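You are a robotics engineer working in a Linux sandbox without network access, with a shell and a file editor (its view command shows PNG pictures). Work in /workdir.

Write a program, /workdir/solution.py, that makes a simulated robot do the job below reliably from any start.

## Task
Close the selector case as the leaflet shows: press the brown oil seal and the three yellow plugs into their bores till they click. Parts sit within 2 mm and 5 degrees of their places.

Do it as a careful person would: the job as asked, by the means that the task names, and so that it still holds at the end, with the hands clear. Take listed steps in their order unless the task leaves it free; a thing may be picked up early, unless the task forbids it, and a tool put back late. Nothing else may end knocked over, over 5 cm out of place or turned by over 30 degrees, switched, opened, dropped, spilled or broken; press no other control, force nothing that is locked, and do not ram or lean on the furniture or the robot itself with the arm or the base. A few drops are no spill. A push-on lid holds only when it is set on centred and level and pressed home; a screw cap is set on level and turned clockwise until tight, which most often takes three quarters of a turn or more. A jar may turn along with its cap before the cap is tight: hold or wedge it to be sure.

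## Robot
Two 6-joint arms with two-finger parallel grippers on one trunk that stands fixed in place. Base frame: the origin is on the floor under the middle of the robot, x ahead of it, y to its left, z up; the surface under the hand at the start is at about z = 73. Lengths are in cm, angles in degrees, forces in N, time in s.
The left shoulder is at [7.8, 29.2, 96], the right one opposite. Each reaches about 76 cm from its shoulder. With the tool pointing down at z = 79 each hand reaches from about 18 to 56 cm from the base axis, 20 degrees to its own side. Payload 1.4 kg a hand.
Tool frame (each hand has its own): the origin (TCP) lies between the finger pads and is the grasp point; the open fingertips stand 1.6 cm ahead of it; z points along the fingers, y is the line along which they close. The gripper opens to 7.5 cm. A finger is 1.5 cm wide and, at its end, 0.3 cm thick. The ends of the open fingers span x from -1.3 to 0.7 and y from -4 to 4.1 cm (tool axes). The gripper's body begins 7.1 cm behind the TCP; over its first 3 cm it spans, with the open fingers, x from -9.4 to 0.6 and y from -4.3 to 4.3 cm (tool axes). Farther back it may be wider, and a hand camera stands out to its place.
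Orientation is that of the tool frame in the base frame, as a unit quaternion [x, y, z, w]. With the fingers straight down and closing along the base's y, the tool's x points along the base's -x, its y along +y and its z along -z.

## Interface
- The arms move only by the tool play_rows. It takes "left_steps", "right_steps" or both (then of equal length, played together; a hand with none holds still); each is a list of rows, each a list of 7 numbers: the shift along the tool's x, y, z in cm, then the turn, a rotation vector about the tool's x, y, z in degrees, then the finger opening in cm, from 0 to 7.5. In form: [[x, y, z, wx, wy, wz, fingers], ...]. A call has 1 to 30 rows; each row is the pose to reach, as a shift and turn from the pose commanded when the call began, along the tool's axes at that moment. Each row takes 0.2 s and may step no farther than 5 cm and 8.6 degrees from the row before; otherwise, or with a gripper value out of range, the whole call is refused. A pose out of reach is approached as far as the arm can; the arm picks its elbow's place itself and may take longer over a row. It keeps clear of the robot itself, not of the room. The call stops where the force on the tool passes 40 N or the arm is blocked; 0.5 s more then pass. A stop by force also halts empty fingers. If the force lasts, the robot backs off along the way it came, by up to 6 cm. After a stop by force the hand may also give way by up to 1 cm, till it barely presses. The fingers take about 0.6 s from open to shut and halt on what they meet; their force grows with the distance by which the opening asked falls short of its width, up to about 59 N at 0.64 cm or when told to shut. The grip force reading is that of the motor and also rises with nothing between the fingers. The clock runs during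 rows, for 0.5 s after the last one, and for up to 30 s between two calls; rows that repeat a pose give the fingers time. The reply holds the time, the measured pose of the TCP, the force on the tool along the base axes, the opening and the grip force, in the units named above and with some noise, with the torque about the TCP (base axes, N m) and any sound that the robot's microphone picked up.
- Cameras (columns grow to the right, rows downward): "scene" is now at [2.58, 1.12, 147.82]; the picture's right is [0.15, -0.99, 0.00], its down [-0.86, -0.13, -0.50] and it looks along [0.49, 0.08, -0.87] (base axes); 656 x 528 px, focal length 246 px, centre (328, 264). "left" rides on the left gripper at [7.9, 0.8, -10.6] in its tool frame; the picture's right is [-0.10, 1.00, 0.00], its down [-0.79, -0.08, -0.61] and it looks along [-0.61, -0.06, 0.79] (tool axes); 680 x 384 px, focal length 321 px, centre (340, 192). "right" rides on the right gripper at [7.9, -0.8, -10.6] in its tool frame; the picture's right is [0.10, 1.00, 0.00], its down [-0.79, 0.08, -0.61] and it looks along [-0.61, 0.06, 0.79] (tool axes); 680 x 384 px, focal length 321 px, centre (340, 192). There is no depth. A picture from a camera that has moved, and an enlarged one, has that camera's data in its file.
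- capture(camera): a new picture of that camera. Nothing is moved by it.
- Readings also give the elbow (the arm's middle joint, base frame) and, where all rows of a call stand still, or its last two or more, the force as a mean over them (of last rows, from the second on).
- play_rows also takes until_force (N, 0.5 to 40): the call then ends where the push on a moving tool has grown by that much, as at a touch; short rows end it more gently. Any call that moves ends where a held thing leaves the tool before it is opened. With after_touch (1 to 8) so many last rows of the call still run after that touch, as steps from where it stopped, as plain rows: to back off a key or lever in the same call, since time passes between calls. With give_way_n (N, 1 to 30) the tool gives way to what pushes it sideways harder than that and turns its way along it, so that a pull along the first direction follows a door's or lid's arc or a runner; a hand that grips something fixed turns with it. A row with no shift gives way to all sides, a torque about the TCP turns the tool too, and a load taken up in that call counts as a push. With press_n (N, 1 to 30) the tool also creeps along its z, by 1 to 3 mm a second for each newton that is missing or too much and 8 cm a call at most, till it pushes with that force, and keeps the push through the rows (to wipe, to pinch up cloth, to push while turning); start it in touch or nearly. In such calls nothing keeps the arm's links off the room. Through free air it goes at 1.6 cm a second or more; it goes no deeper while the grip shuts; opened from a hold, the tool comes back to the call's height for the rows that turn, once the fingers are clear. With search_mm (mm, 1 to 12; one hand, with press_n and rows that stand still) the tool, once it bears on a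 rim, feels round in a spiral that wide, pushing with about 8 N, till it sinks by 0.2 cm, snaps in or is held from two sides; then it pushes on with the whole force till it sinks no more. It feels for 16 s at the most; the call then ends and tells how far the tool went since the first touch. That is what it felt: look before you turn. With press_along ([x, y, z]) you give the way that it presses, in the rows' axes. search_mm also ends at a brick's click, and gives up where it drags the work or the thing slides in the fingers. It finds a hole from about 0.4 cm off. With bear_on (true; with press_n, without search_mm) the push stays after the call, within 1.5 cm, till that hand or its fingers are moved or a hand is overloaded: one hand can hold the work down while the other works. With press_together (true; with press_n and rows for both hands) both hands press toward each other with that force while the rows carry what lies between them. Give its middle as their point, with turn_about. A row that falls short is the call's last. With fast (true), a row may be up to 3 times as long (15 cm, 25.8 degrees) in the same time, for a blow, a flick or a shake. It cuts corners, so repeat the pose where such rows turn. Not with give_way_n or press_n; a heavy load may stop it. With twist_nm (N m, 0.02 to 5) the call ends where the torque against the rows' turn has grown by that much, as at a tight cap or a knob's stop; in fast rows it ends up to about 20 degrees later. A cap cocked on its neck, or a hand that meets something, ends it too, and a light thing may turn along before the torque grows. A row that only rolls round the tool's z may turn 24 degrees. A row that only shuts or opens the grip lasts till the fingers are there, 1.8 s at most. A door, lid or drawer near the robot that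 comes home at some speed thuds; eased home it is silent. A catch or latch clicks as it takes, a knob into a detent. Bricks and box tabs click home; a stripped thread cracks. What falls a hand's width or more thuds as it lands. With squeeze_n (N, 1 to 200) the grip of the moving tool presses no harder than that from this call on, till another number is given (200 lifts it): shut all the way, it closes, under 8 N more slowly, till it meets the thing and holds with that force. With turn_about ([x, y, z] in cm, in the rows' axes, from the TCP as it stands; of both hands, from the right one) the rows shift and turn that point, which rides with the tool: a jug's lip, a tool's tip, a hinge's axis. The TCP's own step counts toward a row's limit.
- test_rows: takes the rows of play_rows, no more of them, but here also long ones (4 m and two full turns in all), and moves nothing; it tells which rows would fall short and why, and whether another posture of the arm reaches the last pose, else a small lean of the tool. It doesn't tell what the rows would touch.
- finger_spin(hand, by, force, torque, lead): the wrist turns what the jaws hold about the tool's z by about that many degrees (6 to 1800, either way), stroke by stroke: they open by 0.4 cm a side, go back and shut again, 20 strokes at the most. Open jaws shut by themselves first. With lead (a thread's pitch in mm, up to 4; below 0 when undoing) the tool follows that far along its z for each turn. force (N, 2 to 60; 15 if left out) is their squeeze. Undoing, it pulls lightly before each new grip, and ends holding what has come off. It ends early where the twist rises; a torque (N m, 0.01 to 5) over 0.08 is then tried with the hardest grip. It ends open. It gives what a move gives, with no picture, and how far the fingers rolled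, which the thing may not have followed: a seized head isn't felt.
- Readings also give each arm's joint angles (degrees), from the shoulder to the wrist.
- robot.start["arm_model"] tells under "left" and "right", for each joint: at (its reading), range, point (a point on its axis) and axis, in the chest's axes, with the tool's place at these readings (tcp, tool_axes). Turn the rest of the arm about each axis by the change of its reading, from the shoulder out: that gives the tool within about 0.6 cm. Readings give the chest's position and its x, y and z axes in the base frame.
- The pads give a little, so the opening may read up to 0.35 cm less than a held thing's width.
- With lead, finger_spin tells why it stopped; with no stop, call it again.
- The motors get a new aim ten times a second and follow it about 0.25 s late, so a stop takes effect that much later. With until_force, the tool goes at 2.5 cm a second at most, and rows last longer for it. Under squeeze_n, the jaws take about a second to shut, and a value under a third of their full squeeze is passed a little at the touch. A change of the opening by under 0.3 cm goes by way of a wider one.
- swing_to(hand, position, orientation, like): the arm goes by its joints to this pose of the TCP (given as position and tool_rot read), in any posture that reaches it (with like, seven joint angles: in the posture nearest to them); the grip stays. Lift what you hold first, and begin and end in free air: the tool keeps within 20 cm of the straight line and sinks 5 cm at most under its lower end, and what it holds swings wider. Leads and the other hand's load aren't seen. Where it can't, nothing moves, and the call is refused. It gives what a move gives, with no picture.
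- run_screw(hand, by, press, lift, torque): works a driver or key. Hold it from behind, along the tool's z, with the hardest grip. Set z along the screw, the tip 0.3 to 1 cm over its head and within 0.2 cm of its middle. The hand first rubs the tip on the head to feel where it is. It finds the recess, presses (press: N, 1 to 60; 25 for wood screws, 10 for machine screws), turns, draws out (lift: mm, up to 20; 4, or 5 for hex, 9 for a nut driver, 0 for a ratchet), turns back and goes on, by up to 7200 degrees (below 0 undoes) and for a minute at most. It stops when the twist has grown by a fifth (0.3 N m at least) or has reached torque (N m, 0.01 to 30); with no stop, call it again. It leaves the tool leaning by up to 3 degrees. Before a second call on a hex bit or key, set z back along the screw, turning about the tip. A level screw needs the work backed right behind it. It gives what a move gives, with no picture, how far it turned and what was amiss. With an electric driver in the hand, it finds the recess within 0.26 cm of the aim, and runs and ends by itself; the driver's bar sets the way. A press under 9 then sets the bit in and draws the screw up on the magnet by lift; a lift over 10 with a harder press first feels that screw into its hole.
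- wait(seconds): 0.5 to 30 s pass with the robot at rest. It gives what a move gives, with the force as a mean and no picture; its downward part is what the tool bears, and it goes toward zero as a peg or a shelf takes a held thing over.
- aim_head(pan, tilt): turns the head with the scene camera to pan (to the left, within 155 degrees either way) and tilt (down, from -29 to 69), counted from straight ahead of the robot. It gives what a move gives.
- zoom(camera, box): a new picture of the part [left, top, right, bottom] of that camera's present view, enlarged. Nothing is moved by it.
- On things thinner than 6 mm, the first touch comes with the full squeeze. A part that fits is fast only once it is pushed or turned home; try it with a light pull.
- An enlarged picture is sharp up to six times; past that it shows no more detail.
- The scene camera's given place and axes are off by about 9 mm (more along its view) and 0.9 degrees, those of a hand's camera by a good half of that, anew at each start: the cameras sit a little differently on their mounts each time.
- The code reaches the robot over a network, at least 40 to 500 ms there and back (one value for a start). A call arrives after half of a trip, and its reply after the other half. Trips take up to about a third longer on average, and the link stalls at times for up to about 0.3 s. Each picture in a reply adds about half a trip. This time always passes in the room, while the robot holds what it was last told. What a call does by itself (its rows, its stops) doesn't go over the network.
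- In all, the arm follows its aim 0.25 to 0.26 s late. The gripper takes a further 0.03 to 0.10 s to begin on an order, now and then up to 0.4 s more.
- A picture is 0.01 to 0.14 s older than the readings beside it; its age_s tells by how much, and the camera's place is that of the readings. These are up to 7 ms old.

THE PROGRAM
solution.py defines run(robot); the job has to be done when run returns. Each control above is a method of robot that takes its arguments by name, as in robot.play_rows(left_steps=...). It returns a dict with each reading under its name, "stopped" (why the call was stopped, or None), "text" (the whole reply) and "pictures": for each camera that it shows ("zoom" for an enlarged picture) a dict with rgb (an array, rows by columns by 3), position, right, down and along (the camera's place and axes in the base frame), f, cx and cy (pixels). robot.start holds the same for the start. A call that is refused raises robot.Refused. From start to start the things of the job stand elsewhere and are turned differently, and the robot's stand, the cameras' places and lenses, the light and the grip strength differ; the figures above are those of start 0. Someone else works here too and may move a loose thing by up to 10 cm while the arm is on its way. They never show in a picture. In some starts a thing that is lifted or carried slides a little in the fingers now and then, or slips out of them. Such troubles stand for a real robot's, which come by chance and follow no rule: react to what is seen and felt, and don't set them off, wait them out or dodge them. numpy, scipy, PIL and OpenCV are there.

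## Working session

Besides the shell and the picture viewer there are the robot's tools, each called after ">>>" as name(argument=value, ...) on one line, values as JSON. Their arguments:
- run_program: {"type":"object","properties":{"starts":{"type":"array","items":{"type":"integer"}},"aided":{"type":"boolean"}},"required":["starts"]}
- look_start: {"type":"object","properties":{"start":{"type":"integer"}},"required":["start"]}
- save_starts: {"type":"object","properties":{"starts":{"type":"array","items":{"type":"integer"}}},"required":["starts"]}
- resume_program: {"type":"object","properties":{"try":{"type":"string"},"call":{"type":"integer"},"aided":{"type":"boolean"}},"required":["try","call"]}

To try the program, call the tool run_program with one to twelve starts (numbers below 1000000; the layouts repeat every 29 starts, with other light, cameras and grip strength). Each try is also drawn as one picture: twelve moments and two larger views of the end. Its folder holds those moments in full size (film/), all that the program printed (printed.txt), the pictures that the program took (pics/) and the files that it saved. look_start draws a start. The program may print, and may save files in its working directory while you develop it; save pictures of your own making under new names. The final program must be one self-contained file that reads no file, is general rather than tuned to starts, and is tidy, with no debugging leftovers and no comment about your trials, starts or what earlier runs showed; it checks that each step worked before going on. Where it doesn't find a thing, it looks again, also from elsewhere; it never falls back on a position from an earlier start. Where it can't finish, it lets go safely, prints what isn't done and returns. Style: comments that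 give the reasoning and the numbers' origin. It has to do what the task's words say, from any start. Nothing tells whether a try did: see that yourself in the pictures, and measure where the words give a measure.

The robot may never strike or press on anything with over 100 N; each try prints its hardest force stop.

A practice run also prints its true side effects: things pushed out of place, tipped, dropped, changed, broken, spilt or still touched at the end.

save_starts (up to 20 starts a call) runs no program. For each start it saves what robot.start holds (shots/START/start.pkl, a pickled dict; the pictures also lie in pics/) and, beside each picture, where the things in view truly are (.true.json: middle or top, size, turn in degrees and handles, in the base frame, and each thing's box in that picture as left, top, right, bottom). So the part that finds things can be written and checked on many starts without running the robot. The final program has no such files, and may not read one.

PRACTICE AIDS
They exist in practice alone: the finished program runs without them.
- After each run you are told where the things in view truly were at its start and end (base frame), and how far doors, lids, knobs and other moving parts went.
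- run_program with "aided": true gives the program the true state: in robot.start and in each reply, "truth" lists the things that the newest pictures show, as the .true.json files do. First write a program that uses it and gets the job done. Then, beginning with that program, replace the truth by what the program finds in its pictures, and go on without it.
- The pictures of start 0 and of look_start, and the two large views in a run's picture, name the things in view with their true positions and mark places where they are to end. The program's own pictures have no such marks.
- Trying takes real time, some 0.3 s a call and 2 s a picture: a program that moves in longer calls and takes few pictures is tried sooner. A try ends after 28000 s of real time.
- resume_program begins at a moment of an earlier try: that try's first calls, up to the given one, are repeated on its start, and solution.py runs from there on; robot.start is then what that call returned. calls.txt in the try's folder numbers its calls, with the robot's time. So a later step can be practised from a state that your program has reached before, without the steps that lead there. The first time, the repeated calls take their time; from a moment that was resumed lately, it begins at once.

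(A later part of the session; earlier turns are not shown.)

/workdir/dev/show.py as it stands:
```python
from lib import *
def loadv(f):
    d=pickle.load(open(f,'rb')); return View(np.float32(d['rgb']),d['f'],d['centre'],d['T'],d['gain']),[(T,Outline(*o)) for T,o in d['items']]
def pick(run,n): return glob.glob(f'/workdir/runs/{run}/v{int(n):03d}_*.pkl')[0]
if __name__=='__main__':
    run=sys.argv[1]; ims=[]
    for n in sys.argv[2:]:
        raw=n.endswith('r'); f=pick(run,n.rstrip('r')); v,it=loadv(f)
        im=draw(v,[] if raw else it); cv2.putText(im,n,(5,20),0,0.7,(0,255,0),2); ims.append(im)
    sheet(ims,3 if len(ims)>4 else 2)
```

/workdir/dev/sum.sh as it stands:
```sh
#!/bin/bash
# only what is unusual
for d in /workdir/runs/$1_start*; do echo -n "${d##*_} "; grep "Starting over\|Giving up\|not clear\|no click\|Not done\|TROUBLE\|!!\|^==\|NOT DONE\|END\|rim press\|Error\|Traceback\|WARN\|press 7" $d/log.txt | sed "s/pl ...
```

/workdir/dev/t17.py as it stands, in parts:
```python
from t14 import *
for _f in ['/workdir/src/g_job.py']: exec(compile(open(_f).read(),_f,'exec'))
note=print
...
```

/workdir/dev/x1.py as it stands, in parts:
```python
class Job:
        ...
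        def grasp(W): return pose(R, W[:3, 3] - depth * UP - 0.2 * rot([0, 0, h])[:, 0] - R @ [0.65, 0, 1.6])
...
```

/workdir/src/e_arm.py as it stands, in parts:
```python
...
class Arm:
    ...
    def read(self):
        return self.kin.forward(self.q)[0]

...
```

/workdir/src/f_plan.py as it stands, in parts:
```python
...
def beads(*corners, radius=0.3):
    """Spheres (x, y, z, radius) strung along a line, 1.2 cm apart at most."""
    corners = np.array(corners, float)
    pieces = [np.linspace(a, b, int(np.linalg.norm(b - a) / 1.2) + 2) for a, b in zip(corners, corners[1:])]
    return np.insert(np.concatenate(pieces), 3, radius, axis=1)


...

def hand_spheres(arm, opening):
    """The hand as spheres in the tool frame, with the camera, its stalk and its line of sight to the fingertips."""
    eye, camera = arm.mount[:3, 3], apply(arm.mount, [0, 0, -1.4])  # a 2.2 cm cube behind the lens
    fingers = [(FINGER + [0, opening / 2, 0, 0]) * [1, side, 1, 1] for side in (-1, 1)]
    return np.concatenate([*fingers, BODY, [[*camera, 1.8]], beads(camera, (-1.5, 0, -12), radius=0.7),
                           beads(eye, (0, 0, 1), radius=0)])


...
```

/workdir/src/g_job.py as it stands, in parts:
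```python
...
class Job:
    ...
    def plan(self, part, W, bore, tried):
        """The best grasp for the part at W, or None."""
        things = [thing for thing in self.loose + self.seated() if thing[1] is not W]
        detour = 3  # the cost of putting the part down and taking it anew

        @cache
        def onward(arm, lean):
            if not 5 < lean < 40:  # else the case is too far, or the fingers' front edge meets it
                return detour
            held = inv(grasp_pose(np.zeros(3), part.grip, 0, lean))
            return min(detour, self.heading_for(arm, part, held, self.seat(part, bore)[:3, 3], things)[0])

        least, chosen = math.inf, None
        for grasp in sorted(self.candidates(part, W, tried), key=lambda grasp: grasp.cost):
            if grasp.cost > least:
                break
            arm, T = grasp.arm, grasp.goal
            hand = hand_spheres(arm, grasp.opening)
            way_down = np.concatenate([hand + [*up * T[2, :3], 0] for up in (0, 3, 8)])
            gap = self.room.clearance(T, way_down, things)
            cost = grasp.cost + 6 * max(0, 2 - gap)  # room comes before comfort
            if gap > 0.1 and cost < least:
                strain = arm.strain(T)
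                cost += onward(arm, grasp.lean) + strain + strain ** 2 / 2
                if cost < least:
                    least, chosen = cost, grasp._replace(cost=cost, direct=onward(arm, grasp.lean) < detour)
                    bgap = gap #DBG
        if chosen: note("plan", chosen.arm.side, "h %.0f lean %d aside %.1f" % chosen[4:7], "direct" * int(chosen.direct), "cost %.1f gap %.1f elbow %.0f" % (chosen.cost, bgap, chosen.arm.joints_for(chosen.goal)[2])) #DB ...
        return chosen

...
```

>>> run_program(starts=[87,117,148,92,100,102,105,60,62,64,65,66], aided=true)

```text
start 87: the program ran to its end; ended at 336 s after 227 calls; force stops 0; side effects: none; picture: runs/031_start87/film.png
truly, at the start (base frame, cm): oil seal middle [33.4, 7.9, 73.6], turned 95.0 degrees; wide bore plug middle [50.1, 20.4, 73.8], turned 8.0 degrees; narrow bore plug middle [51.4, -16.9, 73.8], turned 69.0 degrees; narrow bore plug middle [37.3, -1.7, 73.8], turned -67.0 degrees
truly, at the end (base frame, cm): oil seal middle [53.7, 6.2, 80.5], turned 107.0 degrees; wide bore plug middle [51.7, 0.2, 80.7], turned -34.0 degrees; narrow bore plug middle [51.5, -4.2, 80.6], turned 83.0 degrees; narrow bore plug middle [55.7, -2.4, 80.6], turned -80.0 degrees; star knob middle [47.8, 40.7, 74.0], turned -90.0 degrees
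Starting over: the left camera does not show the wide plug where it should be.

start 117: the program ran to its end; ended at 353 s after 255 calls; force stops 0; side effects: none; picture: runs/031_start117/film.png
truly, at the start (base frame, cm): oil seal middle [44.2, 15.7, 73.6], turned 75.0 degrees; wide bore plug middle [66.6, -7.2, 73.8], turned -41.0 degrees; narrow bore plug middle [54.0, -24.2, 73.8], turned 87.0 degrees; narrow bore plug middle [40.5, -7.8, 73.8], turned 117.0 degrees; star knob middle [47.8, 35.7, 74.0], turned -90.0 degrees
truly, at the end (base frame, cm): oil seal middle [53.7, 1.2, 80.5], turned 69.0 degrees; wide bore plug middle [51.7, -4.8, 80.7], turned -52.0 degrees; narrow bore plug middle [51.5, -9.2, 80.6], turned 104.0 degrees; narrow bore plug middle [55.7, -7.4, 80.7], turned 108.0 degrees; star knob middle [47.8, 35.7, 74.0], turned -90.0 degrees; star knob middle [55.3, 35.7, 74.0], turned -90.0 degrees
truly, parts that move: yellow tilting fixture turns from 0 (shut) to 40 (open) degrees: -0 at the start, -0 to -0 on the way, -0 at the end
Starting over: the left camera does not show the oil seal where it should be.

start 148: the program ran to its end; ended at 495 s after 334 calls; force stops 0; side effects: none; picture: runs/031_start148/film.png
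truly, at the start (base frame, cm): oil seal middle [45.1, 21.3, 73.6], turned 138.0 degrees; wide bore plug middle [52.5, 22.1, 73.8], turned -119.0 degrees; narrow bore plug middle [32.5, 0.8, 73.8], turned 5.0 degrees; star knob middle [47.8, 40.7, 74.0], turned -90.0 degrees; star knob middle [55.3, 40.7, 74.0], turned -90.0 degrees
truly, at the end (base frame, cm): oil seal middle [53.7, 6.2, 80.5], turned 124.0 degrees; wide bore plug middle [51.7, 0.2, 80.7], turned -143.0 degrees; narrow bore plug middle [51.5, -4.2, 80.6], turned -36.0 degrees; narrow bore plug middle [55.7, -2.4, 80.6], turned -10.0 degrees; star knob middle [47.8, 40.7, 74.0], turned -90.0 degrees; star knob middle [55.3, 40.7, 74.0], turned -90.0 degrees
truly, parts that move: yellow tilting fixture turns from 0 (shut) to 40 (open) degrees: -0 at the start, -0 to -0 on the way, -0 at the end
Starting over: the right camera does not show the narrow plug where it should be.
Starting over: the right camera does not show the narrow plug where it should be.
Starting over: the right camera does not show the narrow plug where it should be.
Starting over: the right camera does not show the narrow plug where it should be.
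Starting over: the right camera does not show the narrow plug where it should be.
Starting over: the right camera does not show the narrow plug where it should be.

start 92: the program ran to its end; ended at 334 s after 230 calls; force stops 0; side effects: none; picture: runs/031_start92/film.png
truly, at the start (base frame, cm): oil seal middle [35.5, -15.7, 73.6], turned -157.0 degrees; wide bore plug middle [23.5, -26.9, 73.8], turned -27.0 degrees; narrow bore plug middle [44.4, -46.6, 73.8], turned -78.0 degrees; narrow bore plug middle [55.9, -38.4, 73.8], turned -32.0 degrees; star knob middle [62.6, -5.0, 74.0], turned -135.0 degrees
truly, at the end (base frame, cm): oil seal middle [42.4, -33.6, 80.5], turned 171.0 degrees; wide bore plug middle [36.7, -36.4, 80.7], turned -84.0 degrees; narrow bore plug middle [33.5, -39.4, 80.6], turned -75.0 degrees; narrow bore plug middle [37.7, -41.1, 80.6], turned -72.0 degrees

start 100: the program ran to its end; ended at 337 s after 218 calls; force stops 0; side effects: none; picture: runs/031_start100/film.png
truly, at the start (base frame, cm): oil seal middle [45.0, 25.5, 73.6], turned 90.0 degrees; wide bore plug middle [39.2, 50.2, 73.8], turned -153.0 degrees; narrow bore plug middle [21.6, 26.6, 73.8], turned 109.0 degrees; narrow bore plug middle [56.5, 26.8, 73.8], turned -155.0 degrees; leaflet middle [57.0, 55.2, 86.3], turned -42.0 degrees
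truly, at the end (base frame, cm): oil seal middle [33.6, 42.4, 80.5], turned 130.0 degrees; wide bore plug middle [36.4, 36.7, 80.7], turned -167.0 degrees; narrow bore plug middle [39.4, 33.5, 80.6], turned 134.0 degrees; narrow bore plug middle [41.1, 37.7, 80.6], turned -149.0 degrees

start 102: the program ran to its end; ended at 354 s after 227 calls; force stops 0; side effects: none; picture: runs/031_start102/film.png
truly, at the start (base frame, cm): oil seal middle [44.7, 19.5, 73.6], turned -33.0 degrees; wide bore plug middle [69.9, 24.0, 73.8], turned 153.0 degrees; narrow bore plug middle [45.2, -18.6, 73.8], turned 20.0 degrees; narrow bore plug middle [36.3, -2.2, 73.8], turned 10.0 degrees; star knob middle [47.8, 35.7, 74.0], turned -90.0 degrees; star knob middle [55.3, 35.7, 74.0], turned -90.0 degrees
truly, at the end (base frame, cm): oil seal middle [53.7, 1.2, 80.5], turned -49.0 degrees; wide bore plug middle [51.7, -4.8, 80.7], turned 107.0 degrees; narrow bore plug middle [51.5, -9.2, 80.6], turned -2.0 degrees; narrow bore plug middle [55.7, -7.4, 80.6], turned -8.0 degrees; star knob middle [47.8, 35.7, 74.0], turned -90.0 degrees
truly, parts that move: yellow tilting fixture turns from 0 (shut) to 40 (open) degrees: -0 at the start, -0 to -0 on the way, -0 at the end

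start 105: the program ran to its end; ended at 375 s after 227 calls; force stops 0; side effects: none; picture: runs/031_start105/film.png
truly, at the start (base frame, cm): oil seal middle [67.2, 26.9, 73.6], turned 9.0 degrees; wide bore plug middle [41.2, 15.6, 73.8], turned 156.0 degrees; narrow bore plug middle [51.6, 5.8, 73.8], turned -68.0 degrees; narrow bore plug middle [66.0, 9.6, 73.8], turned 59.0 degrees; star knob middle [19.1, 48.4, 74.0], turned -45.0 degrees; star knob middle [24.4, 53.7, 74.0], turned -45.0 degrees; leaflet middle [69.9, 46.4, 86.3], turned -46.0 degrees
truly, at the end (base frame, cm): oil seal middle [47.7, 28.2, 80.5], turned 29.0 degrees; wide bore plug middle [50.5, 22.6, 80.7], turned 171.0 degrees; narrow bore plug middle [55.2, 23.6, 80.6], turned -47.0 degrees; narrow bore plug middle [53.5, 19.3, 80.6], turned 50.0 degrees; star knob middle [19.1, 48.4, 74.0], turned -45.0 degrees; star knob middle [24.4, 53.7, 74.0], turned -45.0 degrees
Starting over: the fingers did not come to rest around the narrow plug.

start 60: the program ran to its end; ended at 493 s after 253 calls; force stops 0; side effects: none; picture: runs/031_start60/film.png
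truly, at the start (base frame, cm): oil seal middle [50.6, 20.9, 73.6], turned -10.0 degrees; wide bore plug middle [45.1, 0.6, 73.8], turned 1.0 degrees; narrow bore plug middle [46.7, 13.5, 73.8], turned -176.0 degrees; narrow bore plug middle [40.2, 4.4, 73.8], turned -108.0 degrees; star knob middle [52.8, 40.7, 74.0], turned -90.0 degrees; star knob middle [60.3, 40.7, 74.0], turned -90.0 degrees
truly, at the end (base frame, cm): oil seal middle [58.7, 6.2, 80.5], turned -23.0 degrees; wide bore plug middle [56.7, 0.2, 80.7], turned 0.0 degrees; narrow bore plug middle [56.5, -4.2, 80.6], turned 174.0 degrees; narrow bore plug middle [60.7, -2.4, 80.6], turned -127.0 degrees; star knob middle [52.8, 40.7, 74.0], turned -90.0 degrees
truly, parts that move: yellow tilting fixture turns from 0 (shut) to 40 (open) degrees: -0 at the start, -0 to -0 on the way, -0 at the end
Starting over: the left camera does not show the wide plug where it should be.

start 62: the program ran to its end; ended at 422 s after 237 calls; force stops 0; side effects: none; picture: runs/031_start62/film.png
truly, at the start (base frame, cm): oil seal middle [36.9, 8.5, 73.6], turned 57.0 degrees; wide bore plug middle [64.5, 15.9, 73.8], turned 83.0 degrees; narrow bore plug middle [54.7, -29.1, 73.8], turned 54.0 degrees; narrow bore plug middle [43.1, -20.8, 73.8], turned -33.0 degrees; star knob middle [47.8, 35.7, 74.0], turned -90.0 degrees
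truly, at the end (base frame, cm): oil seal middle [53.7, 1.2, 80.5], turned 37.0 degrees; wide bore plug middle [51.7, -4.8, 80.7], turned 59.0 degrees; narrow bore plug middle [51.5, -9.2, 80.6], turned 78.0 degrees; narrow bore plug middle [55.7, -7.4, 80.6], turned -21.0 degrees; star knob middle [47.8, 35.7, 74.0], turned -90.0 degrees; star knob middle [55.3, 35.7, 74.0], turned -90.0 degrees
truly, parts that move: yellow tilting fixture turns from 0 (shut) to 40 (open) degrees: -0 at the start, -0 to -0 on the way, -0 at the end

start 64: the program ran to its end; ended at 310 s after 216 calls; force stops 0; side effects: none; picture: runs/031_start64/film.png
truly, at the start (base frame, cm): oil seal middle [35.9, -7.4, 73.6], turned 77.0 degrees; wide bore plug middle [51.7, 14.8, 73.8], turned 99.0 degrees; narrow bore plug middle [52.2, -34.0, 73.8], turned -158.0 degrees; narrow bore plug middle [56.6, -24.9, 73.8], turned 154.0 degrees; star knob middle [47.8, 30.7, 74.0], turned -90.0 degrees
truly, at the end (base frame, cm): oil seal middle [53.7, -3.8, 80.5], turned 69.0 degrees; wide bore plug middle [51.7, -9.8, 80.7], turned 76.0 degrees; narrow bore plug middle [55.7, -12.4, 80.6], turned -133.0 degrees; narrow bore plug middle [51.5, -14.2, 80.6], turned 167.0 degrees; star knob middle [47.8, 30.7, 74.0], turned -90.0 degrees
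truly, parts that move: yellow tilting fixture turns from 0 (shut) to 40 (open) degrees: -0 at the start, -0 to -0 on the way, -0 at the end

start 65: the program ran to its end; ended at 336 s after 200 calls; force stops 1, the hardest at 40 N; side effects: none; picture: runs/031_start65/film.png
truly, at the start (base frame, cm): oil seal middle [42.6, 22.8, 73.6], turned 23.0 degrees; wide bore plug middle [64.9, 16.2, 73.8], turned 76.0 degrees; narrow bore plug middle [55.2, -20.2, 73.8], turned -19.0 degrees; narrow bore plug middle [53.0, -30.9, 73.8], turned 37.0 degrees; star knob middle [47.8, 35.7, 74.0], turned -90.0 degrees; star knob middle [55.3, 35.7, 74.0], turned -90.0 degrees
truly, at the end (base frame, cm): oil seal middle [53.7, 1.2, 80.5], turned 4.0 degrees; wide bore plug middle [51.7, -4.8, 80.7], turned 52.0 degrees; narrow bore plug middle [51.5, -9.2, 80.6], turned -6.0 degrees; narrow bore plug middle [55.7, -7.4, 80.6], turned 63.0 degrees; star knob middle [47.8, 35.7, 74.0], turned -90.0 degrees; star knob middle [55.3, 35.7, 74.0], turned -90.0 degrees
truly, parts that move: yellow tilting fixture turns from 0 (shut) to 40 (open) degrees: -0 at the start, -0 to -0 on the way, -0 at the end

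start 66: the program ran to its end; ended at 319 s after 216 calls; force stops 0; side effects: none; picture: runs/031_start66/film.png
truly, at the start (base frame, cm): oil seal middle [38.7, -5.9, 73.6], turned 89.0 degrees; wide bore plug middle [38.2, 17.8, 73.8], turned -174.0 degrees; narrow bore plug middle [54.9, -14.7, 73.8], turned -76.0 degrees; narrow bore plug middle [35.8, -12.9, 73.8], turned 109.0 degrees; star knob middle [47.8, 40.7, 74.0], turned -90.0 degrees; star knob middle [55.3, 40.7, 74.0], turned -90.0 degrees
truly, at the end (base frame, cm): oil seal middle [53.7, 6.2, 80.5], turned 111.0 degrees; wide bore plug middle [51.7, 0.2, 80.7], turned 175.0 degrees; narrow bore plug middle [51.5, -4.2, 80.6], turned -89.0 degrees; narrow bore plug middle [55.7, -2.4, 80.6], turned 108.0 degrees; star knob middle [47.8, 40.7, 74.0], turned -90.0 degrees; star knob middle [55.3, 40.7, 74.0], turned -90.0 degrees
```

```bash
cd /workdir; dev/sum.sh 031; echo; grep -n -B14 -A12 "force" runs/031_start65/log.txt | cut -c1-250 | head -80
```

```text
start100 =seal p r16 S =wide p S =far p S =near   !! 176 play_rows None ['left hand out of reach, approached as far as the arm can: row 1 (row 1: joint 4 at its end (1 is at the shoulder); short by 2.1 cm and 0.0 degrees)']   !! 177 play_rows None ['left hand out of reach, approached as far as the arm can: row 1 (row 1: joint 4 at its end (1 is at the shoulder); short by 1.9 cm and 0.0 degrees)']   !! 178 play_rows None ['left hand out of reach, approached as far as the arm can: row 1 (row 1: joint 4 at its end (1 is at the shoulder); short by 1.9 cm and 0.0 degrees)'] p S END t=337 
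start102 =seal p r16 S =wide p S =far p S =near p S END t=354 
start105 =seal p r16 S =wide p S =far p S =near Starting over: the fingers did not come to rest around the narrow plug. p S END t=375 
start117 =seal WARN part 11 0.00 WARN part 12 0.00 Starting over: the left camera does not show the oil seal where it should be. p r16 S =wide p S =far p S =near p S END t=353 
start148 =seal p r16 S =wide p S =far WARN part 62 0.00 WARN part 63 0.00 Starting over: the right camera does not show the narrow plug where it should be. p S =near WARN part 88 0.39 WARN part 89 0.40 Starting over: the right camera does not show the narrow plug where it should be. WARN part 95 0.35 WARN part 96 0.35 Starting over: the right camera does not show the narrow plug where it should be. WARN part 101 0.39 WARN part 102 0.41 Starting over: the right camera does not show the narrow plug where it should be. WARN part 107 0.39 WARN part 108 0.38 Starting over: the right camera does not show the narrow plug where it should be. WARN part 113 0.34 WARN part 114 0.34 Starting over: the right camera does not show the narrow plug where it should be. p S END t=495 
start60 =seal p r16 S =wide WARN part 46 0.00 WARN part 47 0.19 Starting over: the left camera does not show the wide plug where it should be. p S =far p S =near p S END t=493 
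start62 =seal p p   !! 63 play_rows None ['the right tool went since the first touch: [-0.01, 0.0, 0.0]'] r16 S =wide p S =far p S =near p S END t=422 
start64 =seal p r16 S =wide p S =far p S =near p S END t=310 
start65 =seal p   !! 48 play_rows stopped in row 5 (left hand): the force on the tool passed its limit at 40 N (the readings are from after the stop); the commanded pose is now the measured one ['stopped in row 5 (le r16 S =wide p S =far p S =near p S END t=336 
start66 =seal p r16 S =wide p S =far p S =near p S END t=319 
start87 =seal p r16 S =wide WARN part 41 0.00 WARN part 42 0.00 Starting over: the left camera does not show the wide plug where it should be. p S =far p S =near p S END t=336 
start92 =seal p r16 S =wide   !! 97 play_rows None ['right hand out of reach, approached as far as the arm can: row 4 (row 4: joint 4 at its end (1 is at the shoulder); short by 0.6 cm and 0.0 degrees)'] p S =far p S =near p S END t=334 

22-  case 17 0.94 shift [-0.52 -0.94 -0.18] twist [ 0.27  2.2  -0.18] elbow 68
23-  part 18 0.72 [53.57 -0.08 83.48] [-0.17  0.27] in tool [ 0.2  -0.01  1.17] [-28.74  -0.48 -49.57]
24-  offset [0.4  0.23 1.78] tilt 0.3 clicks 0 F [0.9, 0.3, 2.9] [-0.4, 0.4, 1.5]
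25-  case 19 0.93 shift [-0.5  -0.94 -0.19] twist [ 0.24  2.18 -0.14] elbow 69
26-  part 20 0.76 [53.24 -0.36 82.29] [-0.06 -0.03] in tool [ 0.19 -0.    1.18] [-28.73  -0.47 -49.57]
27-  offset [ 0.07 -0.04  0.59] tilt 0.1 clicks 0 F [1.3, 0.7, 4.2] [-0.5, 0.3, 0.9]
28-  case 21 0.90 shift [-0.51 -0.94 -0.19] twist [ 0.21  2.21 -0.06] elbow 70
29-  part 22 0.78 [53.13 -0.31 82.09] [ 0.2  -0.06] in tool [ 0.21 -0.    1.15] [-28.75  -0.47 -49.56]
30-  offset [-0.04  0.    0.39] tilt 0.2 clicks 0 F [1.0, 0.3, 2.7] [-0.6, 0.3, 1.0]
31- press 7
32-  case 23 0.92 shift [-0.51 -0.91 -0.1 ] twist [ 0.19  2.18 -0.08] elbow 70
33-  part 24 0.71 [53.23 -0.35 81.5 ] [-0.17  0.  ] in tool [0.23 0.   1.12] [-28.68  -0.46 -49.6 ]
34-  offset [ 0.07 -0.04 -0.2 ] tilt 0.2 clicks 0 F [1.2, 1.6, 9.9] [-0.4, 0.7, -0.1]
35- press 16
36:  !! 48 play_rows stopped in row 5 (left hand): the force on the tool passed its limit at 40 N (the readings are from after the stop); the commanded pose is now the measured one ['stopped in row 5 (left hand): the force on the tool passed its limi
37-    truth oil seal [53.7, 1.2, 80.7] 0 [80.0, 81.3]
38-  case 25 0.90 shift [-0.55 -0.96 -0.27] twist [ 0.2   2.28 -0.14] elbow 70
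39-  part 26 0.68 [53.19 -0.31 81.27] [-0.26 -0.11] in tool [0.24 0.   1.11] [-28.57  -0.5  -49.66]
40-  offset [ 0.03  0.   -0.43] tilt 0.3 clicks 0 F [0.5, 0.1, 2.5] [0.7, 1.0, -0.6]
41-  case 27 0.99 shift [-0.53 -1.   -0.14] twist [ 0.15  2.19 -0.14] elbow 62
42-  part 28 0.79 [53.19 -0.31 81.24] [ 0.1  -0.02] in tool [-0.28  0.16  5.62] [-23.    -0.49 -52.47]
43-  offset [ 0.02  0.   -0.46] tilt 0.1 clicks 0 F [-2.9, 1.3, 0.5] [0.3, -0.4, -0.3]
44-  proud 0.15
45-    truth oil seal [53.7, 1.2, 80.6] 0 [80.0, 81.2]
46-  case 29 0.94 shift [-0.51 -0.91 -0.16] twist [ 0.19  2.18 -0.11] elbow 58
47-  rim err [0.15 0.07 1.25]
48- rim press 16
```

```bash
cd /workdir; awk '/== narrow plug near/,0' runs/031_start148/log.txt | cut -c1-200 | head -90
```

```text
== narrow plug near t=246
scene 85 narrow plug 0.91 [64.55  0.7  74.33] in case [ 0.97 11.88 -5.8 ]
plan right h 38 lean 50 aside 1.9  cost 19.2 gap 0.2 elbow 57
  part 86 0.93 [64.51  0.24 74.8 ] [-0.72  0.38] in tool [-0.55 -0.1  13.92] [-27.51   0.35 -50.26]
  part 87 0.87 [64.05  0.16 75.06] [-0.95  1.17] in tool [0.94 2.14 1.82] [-43.87   0.87 -36.84]
  grasp err [ 0.15 -0.24  1.02] F [-2.  -0.5  3.7] elbow 59
  part 88 0.39 [64.09  0.27 75.14] [-0.86  1.47] in tool [-0.17  1.91  1.32] [-44.03  -0.05 -36.66]
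WARN part 88 0.39
  part 89 0.40 [64.11  0.29 75.12] [-0.89  1.92] in tool [-0.18  1.92  1.36] [-44.19   0.33 -36.47]
WARN part 89 0.40
Starting over: the right camera does not show the narrow plug where it should be.
    truth oil seal [53.7, 6.2, 80.5] 0 [79.9, 81.1]
    truth wide bore plug [51.7, 0.2, 80.7] 0 [79.8, 81.5]
    truth narrow bore plug [65.4, 0.1, 73.8] 0 [73.0, 74.7]
    truth narrow bore plug [55.7, -2.4, 80.6] 0 [79.8, 81.5]
scene 91 narrow plug 0.91 [64.54  0.7  74.34] in case [ 0.97 11.88 -5.8 ]
plan right h 38 lean 50 aside 1.9  cost 21.2 gap 0.2 elbow 57
  part 92 0.94 [64.42  0.17 74.78] [-0.56  0.63] in tool [ 1.04  0.09 14.71] [-29.2   -0.01 -49.29]
  part 93 0.86 [64.08  0.23 75.08] [-1.08  1.21] in tool [1.11 2.21 1.96] [-43.73   0.66 -37.01]
  grasp err [ 0.15 -0.3   1.25] F [-0.1 -1.4  3.6] elbow 59
  part 94 0.55 [63.92  0.1  75.15] [-0.69  1.48] in tool [0.55 2.   1.09] [-44.57  -0.1  -36.01]
  grasp err [ 0.44 -0.09  0.27] F [-9.  -4.4  4.2] elbow 60
  part 95 0.35 [64.05  0.25 75.13] [-1.    1.39] in tool [-0.07  1.92  1.4 ] [-43.75  -0.04 -36.99]
WARN part 95 0.35
  part 96 0.35 [64.05  0.25 75.13] [-1.02  1.37] in tool [-0.07  1.92  1.41] [-43.73  -0.04 -37.02]
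WARN part 96 0.35
Starting over: the right camera does not show the narrow plug where it should be.
    truth oil seal [53.7, 6.2, 80.5] 0 [79.9, 81.1]
    truth wide bore plug [51.7, 0.2, 80.7] 0 [79.8, 81.5]
    truth narrow bore plug [65.4, 0.1, 73.8] 0 [73.0, 74.7]
    truth narrow bore plug [55.7, -2.4, 80.6] 0 [79.8, 81.5]
scene 98 narrow plug 0.93 [64.53  0.7  74.35] in case [ 0.97 11.88 -5.8 ]
plan right h 38 lean 50 aside 1.9  cost 23.2 gap 0.2 elbow 57
  part 99 0.95 [64.46  0.14 74.82] [-0.57  0.61] in tool [ 1.67  0.13 15.01] [-29.79  -0.03 -48.94]
  part 100 0.85 [64.09  0.19 75.06] [-1.12  1.27] in tool [1.24 2.17 1.94] [-43.93   0.98 -36.76]
  grasp err [ 0.25 -0.27  1.32] F [0.9 0.2 2.6] elbow 59
  part 101 0.39 [64.09  0.24 75.13] [-0.84  1.26] in tool [-0.04  1.94  1.28] [-43.98  -0.34 -36.72]
WARN part 101 0.39
  part 102 0.41 [64.15  0.29 75.13] [-0.77  1.1 ] in tool [-0.09  1.95  1.34] [-43.96  -0.5  -36.75]
WARN part 102 0.41
Starting over: the right camera does not show the narrow plug where it should be.
    truth oil seal [53.7, 6.2, 80.5] 0 [79.9, 81.1]
    truth wide bore plug [51.7, 0.2, 80.7] 0 [79.8, 81.5]
    truth narrow bore plug [65.4, 0.1, 73.8] 0 [73.0, 74.7]
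    truth narrow bore plug [55.7, -2.4, 80.6] 0 [79.8, 81.5]
scene 104 narrow plug 0.92 [64.55  0.7  74.33] in case [ 0.97 11.88 -5.8 ]
plan right h 38 lean 50 aside 1.9  cost 25.2 gap 0.2 elbow 57
  part 105 0.94 [64.44  0.21 74.79] [-0.63  0.47] in tool [ 0.91  0.13 14.78] [-29.01   0.04 -49.41]
  part 106 0.78 [64.05  0.18 75.09] [-1.03  1.28] in tool [0.78 2.   1.67] [-43.8    0.97 -36.92]
  grasp err [ 0.17 -0.11  0.8 ] F [-1.5 -2.3  2.5] elbow 59
  part 107 0.39 [64.09  0.26 75.15] [-0.88  1.41] in tool [-0.07  1.89  1.34] [-43.94   0.1  -36.77]
WARN part 107 0.39
  part 108 0.38 [64.12  0.3  75.15] [-0.67  1.25] in tool [-0.1   1.9   1.38] [-43.99  -0.15 -36.71]
WARN part 108 0.38
Starting over: the right camera does not show the narrow plug where it should be.
    truth oil seal [53.7, 6.2, 80.5] 0 [79.9, 81.1]
    truth wide bore plug [51.7, 0.2, 80.7] 0 [79.8, 81.5]
    truth narrow bore plug [65.4, 0.1, 73.8] 0 [73.0, 74.7]
    truth narrow bore plug [55.7, -2.4, 80.6] 0 [79.8, 81.5]
scene 110 narrow plug 0.91 [64.53  0.7  74.35] in case [ 0.97 11.88 -5.8 ]
plan right h 38 lean 50 aside 1.9  cost 27.2 gap 0.2 elbow 57
  part 111 0.94 [64.47  0.16 74.76] [-0.69  0.59] in tool [ 0.36 -0.05 14.65] [-28.46   0.31 -49.73]
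  part 112 0.83 [64.1   0.24 75.08] [-0.98  1.21] in tool [1.03 2.18 1.75] [-43.99   0.53 -36.7 ]
  grasp err [ 0.25 -0.27  1.05] F [-1.8 -1.9  3.8] elbow 58
  part 113 0.34 [64.11  0.3  75.12] [-1.12  1.78] in tool [-0.35  1.91  1.23] [-43.78   1.01 -36.94]
WARN part 113 0.34
  part 114 0.34 [64.05  0.26 75.11] [-1.39  2.59] in tool [-0.3   1.91  1.19] [-43.95   1.82 -36.71]
WARN part 114 0.34
Starting over: the right camera does not show the narrow plug where it should be.
    truth oil seal [53.7, 6.2, 80.5] 0 [79.9, 81.1]
    truth wide bore plug [51.7, 0.2, 80.7] 0 [79.8, 81.5]
    truth narrow bore plug [65.4, 0.1, 73.8] 0 [73.0, 74.7]
    truth narrow bore plug [55.7, -2.4, 80.6] 0 [79.8, 81.5]
scene 116 narrow plug 0.91 [64.54  0.7  74.34] in case [ 0.97 11.88 -5.8 ]
plan right h 63 lean 50 aside 0.0  cost 27.3 gap 0.6 elbow 37
  part 117 0.96 [64.62  0.04 74.63] [-2.19  1.45] in tool [-2.71 -3.17 15.68] [-27.92   2.47 -49.97]
  part 118 0.78 [64.28  0.22 74.96] [-2.51  1.99] in tool [0.78 0.41 2.  ] [-44.14   0.62 -36.53]
  grasp err [-0.1  -0.37  1.04] F [-0.6 -0.9  2.7] elbow 41
  part 119 0.78 [64.22  0.27 74.98] [-2.39  2.13] in tool [0.13 0.21 1.33] [-44.1   -0.18 -36.57]
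  grasp err [-0.   -0.2   0.11] F [-8.5 -4.3  3.5] elbow 42
  width 2.31 58.7
  part 120 0.76 [64.57  0.12 75.04] [-2.74  2.14] in tool [ 0.27 -0.03  1.24] [-44.2   -0.36 -36.45]
  part 121 0.74 [63.17 -0.64 86.61] [-0.63  2.86] in tool [ 0.32 -0.03  1.16] [-44.13  -0.29 -36.54]
put down [34.34  1.05 74.7 ] 47.60713804323873 0.0608581836345107
scene 123 narrow plug 0.95 [35.45  1.18 74.69] in case [ -0.11 -16.9   -5.8 ]
plan right h 47 lean 26 aside 0.0 direct cost 0.4 gap 6.4 elbow 113
  part 124 0.94 [35.2   1.64 74.52] [-0.03 -0.11] in tool [ 0.36  0.67 14.58] [-24.47   0.15 -51.81]
  part 125 0.89 [35.14  1.81 74.53] [-0.04  0.11] in tool [1.24 0.15 2.33] [-25.62   0.32 -51.25]
  grasp err [ 0.37 -0.17  1.6 ] F [ 0.9 -0.4  3.9] elbow 111
  part 126 0.89 [35.11  1.85 74.52] [-0.17  0.08] in tool [0.37 0.03 1.04] [-25.33  -0.1  -51.39]
```

```bash
cd /workdir/dev; python show.py 031_start148 87 88 88r 94 95 119
```

```text
(no output)
```

View /workdir/pics/z.png

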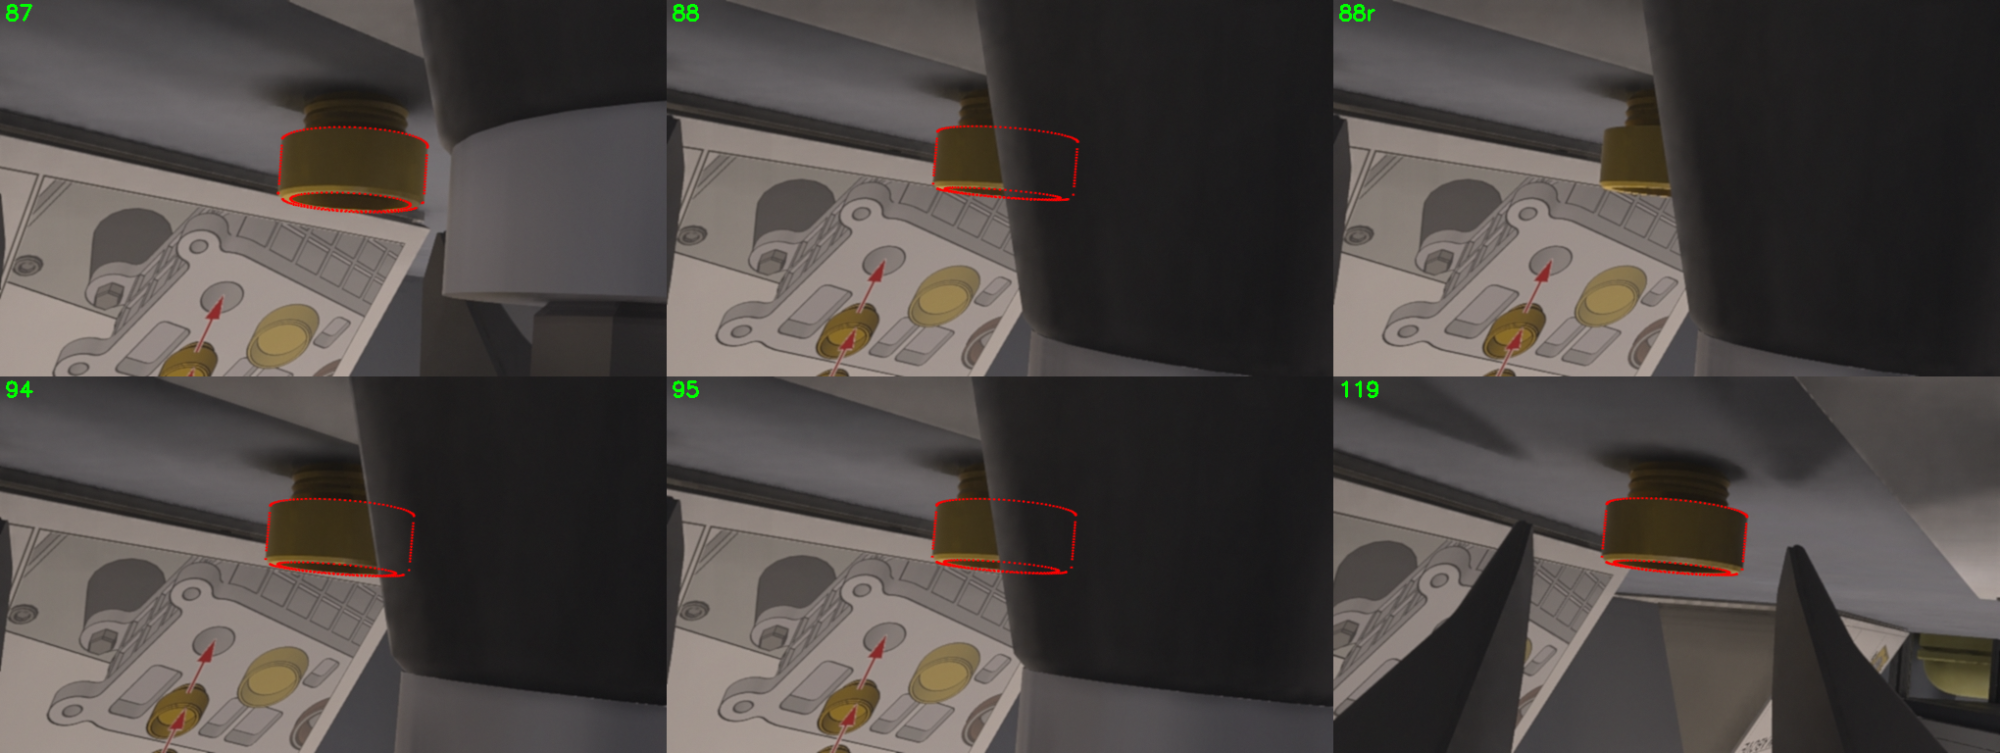

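```bash
cd /workdir; for s in 32 61 90 119; do echo "--- $s"; awk '/== narrow plug near/,/width/' runs/030_start$s/log.txt | grep -v "lag\|truth" | cut -c1-150; done
```

```text
--- 32
== narrow plug near t=234
scene 76 narrow plug 0.95 0.20 [66.08 -0.4  74.13] in case [ 0.94 11.87 -5.8 ]
plan right h 36 lean 46 aside 1.9  cost 18.7 gap 0.5 elbow 49
  part 77 0.95 0.19 [65.86 -0.77 74.8 ] [-0.7   0.27] in tool [-1.82  0.07 14.75] [-26.81   0.35 -50.63]
  part 78 0.92 0.17 [65.56 -0.42 75.1 ] [-0.75  0.55] in tool [0.84 2.38 1.99] [-41.31   0.25 -39.7 ]
  grasp err [-0.03 -0.47  1.08] F [-4.5 -3.5  3.1] elbow 50
  part 79 0.90 0.24 [65.59 -0.39 75.09] [-0.6   0.59] in tool [-0.86  1.64  1.04] [-40.52   0.01 -40.51]
  grasp err [-0.5   0.25 -0.78] F [-10.4  -5.9   4.3] elbow 51
  part 80 0.86 0.18 [65.58 -0.45 75.09] [-0.82  0.62] in tool [0.91 2.12 1.51] [-41.71   0.15 -39.28]
  grasp err [ 0.35 -0.21  0.8 ] F [ 1.6 -1.   3.7] elbow 49
  part 81 0.87 0.19 [65.6  -0.39 75.08] [-0.76  0.53] in tool [0.24 1.91 1.35] [-41.3   -0.1  -39.71]
  grasp err [ 0.03 -0.    0.22] F [ 0.  -0.7  2.9] elbow 50
  part 82 0.86 0.20 [65.57 -0.42 75.11] [-0.78  0.52] in tool [0.54 1.98 1.39] [-41.59   0.   -39.41]
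  grasp err [ 0.2  -0.08  0.45] F [-7.1 -3.7  3.1] elbow 50
  part 83 0.85 0.22 [65.58 -0.4  75.08] [-0.67  0.55] in tool [-0.06  1.9   1.23] [-41.29  -0.03 -39.72]
  grasp err [-0.09 -0.   -0.09] F [-1.5 -0.5  3.5] elbow 50
  width 2.34 57.8
--- 61
== narrow plug near t=304
scene 83 narrow plug 0.92 0.15 [65.01  1.53 74.3 ] in case [ 0.96 11.85 -5.8 ]
plan right h 38 lean 46 aside 1.9  cost 18.7 gap 0.5 elbow 49
  part 84 0.95 0.22 [64.91  1.58 74.79] [-0.75  0.34] in tool [ 1.23  1.05 15.13] [-29.61  -0.28 -49.05]
  part 85 0.87 0.20 [64.66  1.67 75.09] [-1.02  0.65] in tool [1.12 2.16 2.03] [-41.33   0.41 -39.68]
  grasp err [ 0.13 -0.25  1.31] F [ 2.6 -0.4  2.6] elbow 49
  part 86 0.87 0.30 [64.62  1.68 75.15] [-0.66  0.91] in tool [-0.27  1.88  1.13] [-41.28  -0.04 -39.73]
  grasp err [-0.16  0.01 -0.31] F [-14.1  -7.    4.1] elbow 51
  part 87 0.81 0.25 [64.65  1.69 75.08] [-0.78  0.62] in tool [0.21 1.96 1.35] [-41.2   -0.   -39.82]
  grasp err [ 0.01 -0.05  0.19] F [ 2.1 -0.2  3. ] elbow 49
  width 2.35 58.1
--- 90
== narrow plug near t=313
scene 97 narrow plug 0.91 0.19 [65.6   0.22 74.16] in case [ 0.95 11.85 -5.8 ]
plan right h 37 lean 46 aside 1.9  cost 18.7 gap 0.5 elbow 49
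  part 98 0.95 0.12 [65.26  0.17 74.82] [-0.62  0.27] in tool [ 1.32  0.82 15.06] [-29.41  -0.14 -49.17]
  part 99 0.99 0.17 [65.02  0.28 75.05] [-0.81  0.67] in tool [0.32 2.04 1.87] [-40.67   0.72 -40.35]
  grasp err [-0.26 -0.15  0.62] F [-4.2 -2.6  2.8] elbow 50
  part 100 0.83 0.22 [64.97  0.29 75.03] [-0.72  0.71] in tool [-0.23  1.84  1.23] [-40.91   0.08 -40.11]
  grasp err [-0.2   0.05 -0.2 ] F [-6.  -3.7  4. ] elbow 51
  part 101 0.95 0.19 [64.99  0.27 75.03] [-0.77  0.68] in tool [0.49 1.75 1.39] [-41.59  -0.17 -39.41]
  grasp err [0.17 0.16 0.42] F [-0.4 -1.   3.2] elbow 51
  part 102 0.96 0.23 [64.99  0.28 75.06] [-0.79  0.62] in tool [-0.22  1.95  1.2 ] [-40.92  -0.06 -40.1 ]
  grasp err [-0.17 -0.05 -0.21] F [-11.2  -5.5   3.7] elbow 51
  part 103 0.96 0.14 [64.98  0.29 75.04] [-0.69  0.61] in tool [0.64 2.07 1.36] [-41.83  -0.05 -39.16]
  grasp err [ 0.27 -0.16  0.5 ] F [ 1.4 -1.   4.1] elbow 51
  part 104 0.96 0.21 [64.98  0.29 75.02] [-0.73  0.62] in tool [0.04 1.93 1.31] [-41.1    0.01 -39.92]
  grasp err [-0.08 -0.03  0.05] F [-1.  -1.8  4.1] elbow 51
  width 2.33 57.5
--- 119
== narrow plug near t=299
scene 79 narrow plug 0.94 0.18 [65.79  0.7  74.22] in case [ 0.94 11.85 -5.8 ]
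plan right h 37 lean 46 aside 1.9  cost 18.7 gap 0.5 elbow 49
  part 80 0.95 0.12 [65.58  0.69 74.91] [-0.9   0.42] in tool [ 1.53  0.89 15.27] [-29.43   0.07 -49.16]
  part 81 0.97 0.14 [65.33  0.67 75.05] [-1.02  0.86] in tool [1.33 2.03 2.2 ] [-41.34   0.35 -39.67]
  grasp err [ 0.17 -0.12  1.57] F [-0.4 -1.1  3.3] elbow 50
  part 82 0.83 0.20 [65.29  0.75 75.1 ] [-1.05  0.89] in tool [-0.17  2.04  1.22] [-41.12   0.19 -39.9 ]
  grasp err [-0.15 -0.15 -0.18] F [-14.2  -6.7   2.7] elbow 51
  width 2.34 58.3
```

```bash
cd /workdir; cp -r src src_v5; python - <<'E'
p='/workdir/src/f_plan.py'; s=open(p).read()
s=s.replace('''def hand_spheres(arm, opening):
    """The hand as spheres in the tool frame, with the camera, its stalk and its line of sight to the fingertips."""''','''def hand_spheres(arm, opening, aside=0):
    """The hand as spheres in the tool frame, with the camera, its stalk and its line of sight to the part."""''')
s=s.replace("beads(eye, (0, 0, 1), radius=0)","beads(eye, (0, aside, 1), radius=0)")
open(p,'w').write(s)
p='/workdir/src/g_job.py'; s=open(p).read()
s=s.replace("hand = hand_spheres(arm, grasp.opening)\n","hand = hand_spheres(arm, grasp.opening, grasp.aside)\n")
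open(p,'w').write(s)
E
cd dev; python t17.py 1 3 5 13 | grep -v time
```

```text
1 seal: plan left h -21 lean 30 aside 0.0 direct cost 0.8 gap 4.1 elbow 122
1 wide: plan right h 41 lean 46 aside 0.0  cost 12.6 gap 1.1 elbow 53
1 far: plan right h 7 lean 26 aside 0.0 direct cost 0.5 gap 6.2 elbow 94
plan right h 33 lean 26 aside 0.0 direct cost 0.4 gap 3.2 elbow 116
1 near: plan right h 7 lean 26 aside 0.0 direct cost 0.5 gap 6.2 elbow 94
3 seal: plan left h -13 lean 26 aside 0.0 direct cost 0.4 gap 4.2 elbow 119
3 wide: plan left h -10 lean 26 aside 0.0 direct cost 0.5 gap 5.4 elbow 98
3 far: plan right h 37 lean 50 aside 1.9  cost 20.6 gap 0.1 elbow 52
plan right h 49 lean 30 aside 0.0 direct cost 0.8 gap 3.8 elbow 122
3 near: plan right h 37 lean 50 aside 1.9  cost 20.6 gap 0.1 elbow 52
5 seal: plan right h 26 lean 26 aside 0.0 direct cost 0.3 gap 3.6 elbow 138
5 wide: plan right h 20 lean -26 aside 0.0  cost 8.7 gap 2.0 elbow 121
5 far: plan right h -23 lean 6 aside 0.0 direct cost 5.0 gap 1.6 elbow 85
plan right h 20 lean 26 aside 0.0 direct cost 1.5 gap 2.3 elbow 82
5 near: plan right h -23 lean 6 aside 0.0 direct cost 5.0 gap 1.6 elbow 85
13 seal: plan left h -17 lean 14 aside 0.0 direct cost 4.3 gap 1.6 elbow 106
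13 wide: plan left h 21 lean 22 aside -1.4 direct cost 10.6 gap 0.7 elbow 116
13 far: plan left h -17 lean -30 aside -1.9  cost 12.4 gap 1.8 elbow 121
plan left h 1 lean 26 aside 0.0 direct cost 0.7 gap 2.1 elbow 85
13 near: plan left h -17 lean -30 aside -1.9  cost 12.4 gap 1.8 elbow 121
```

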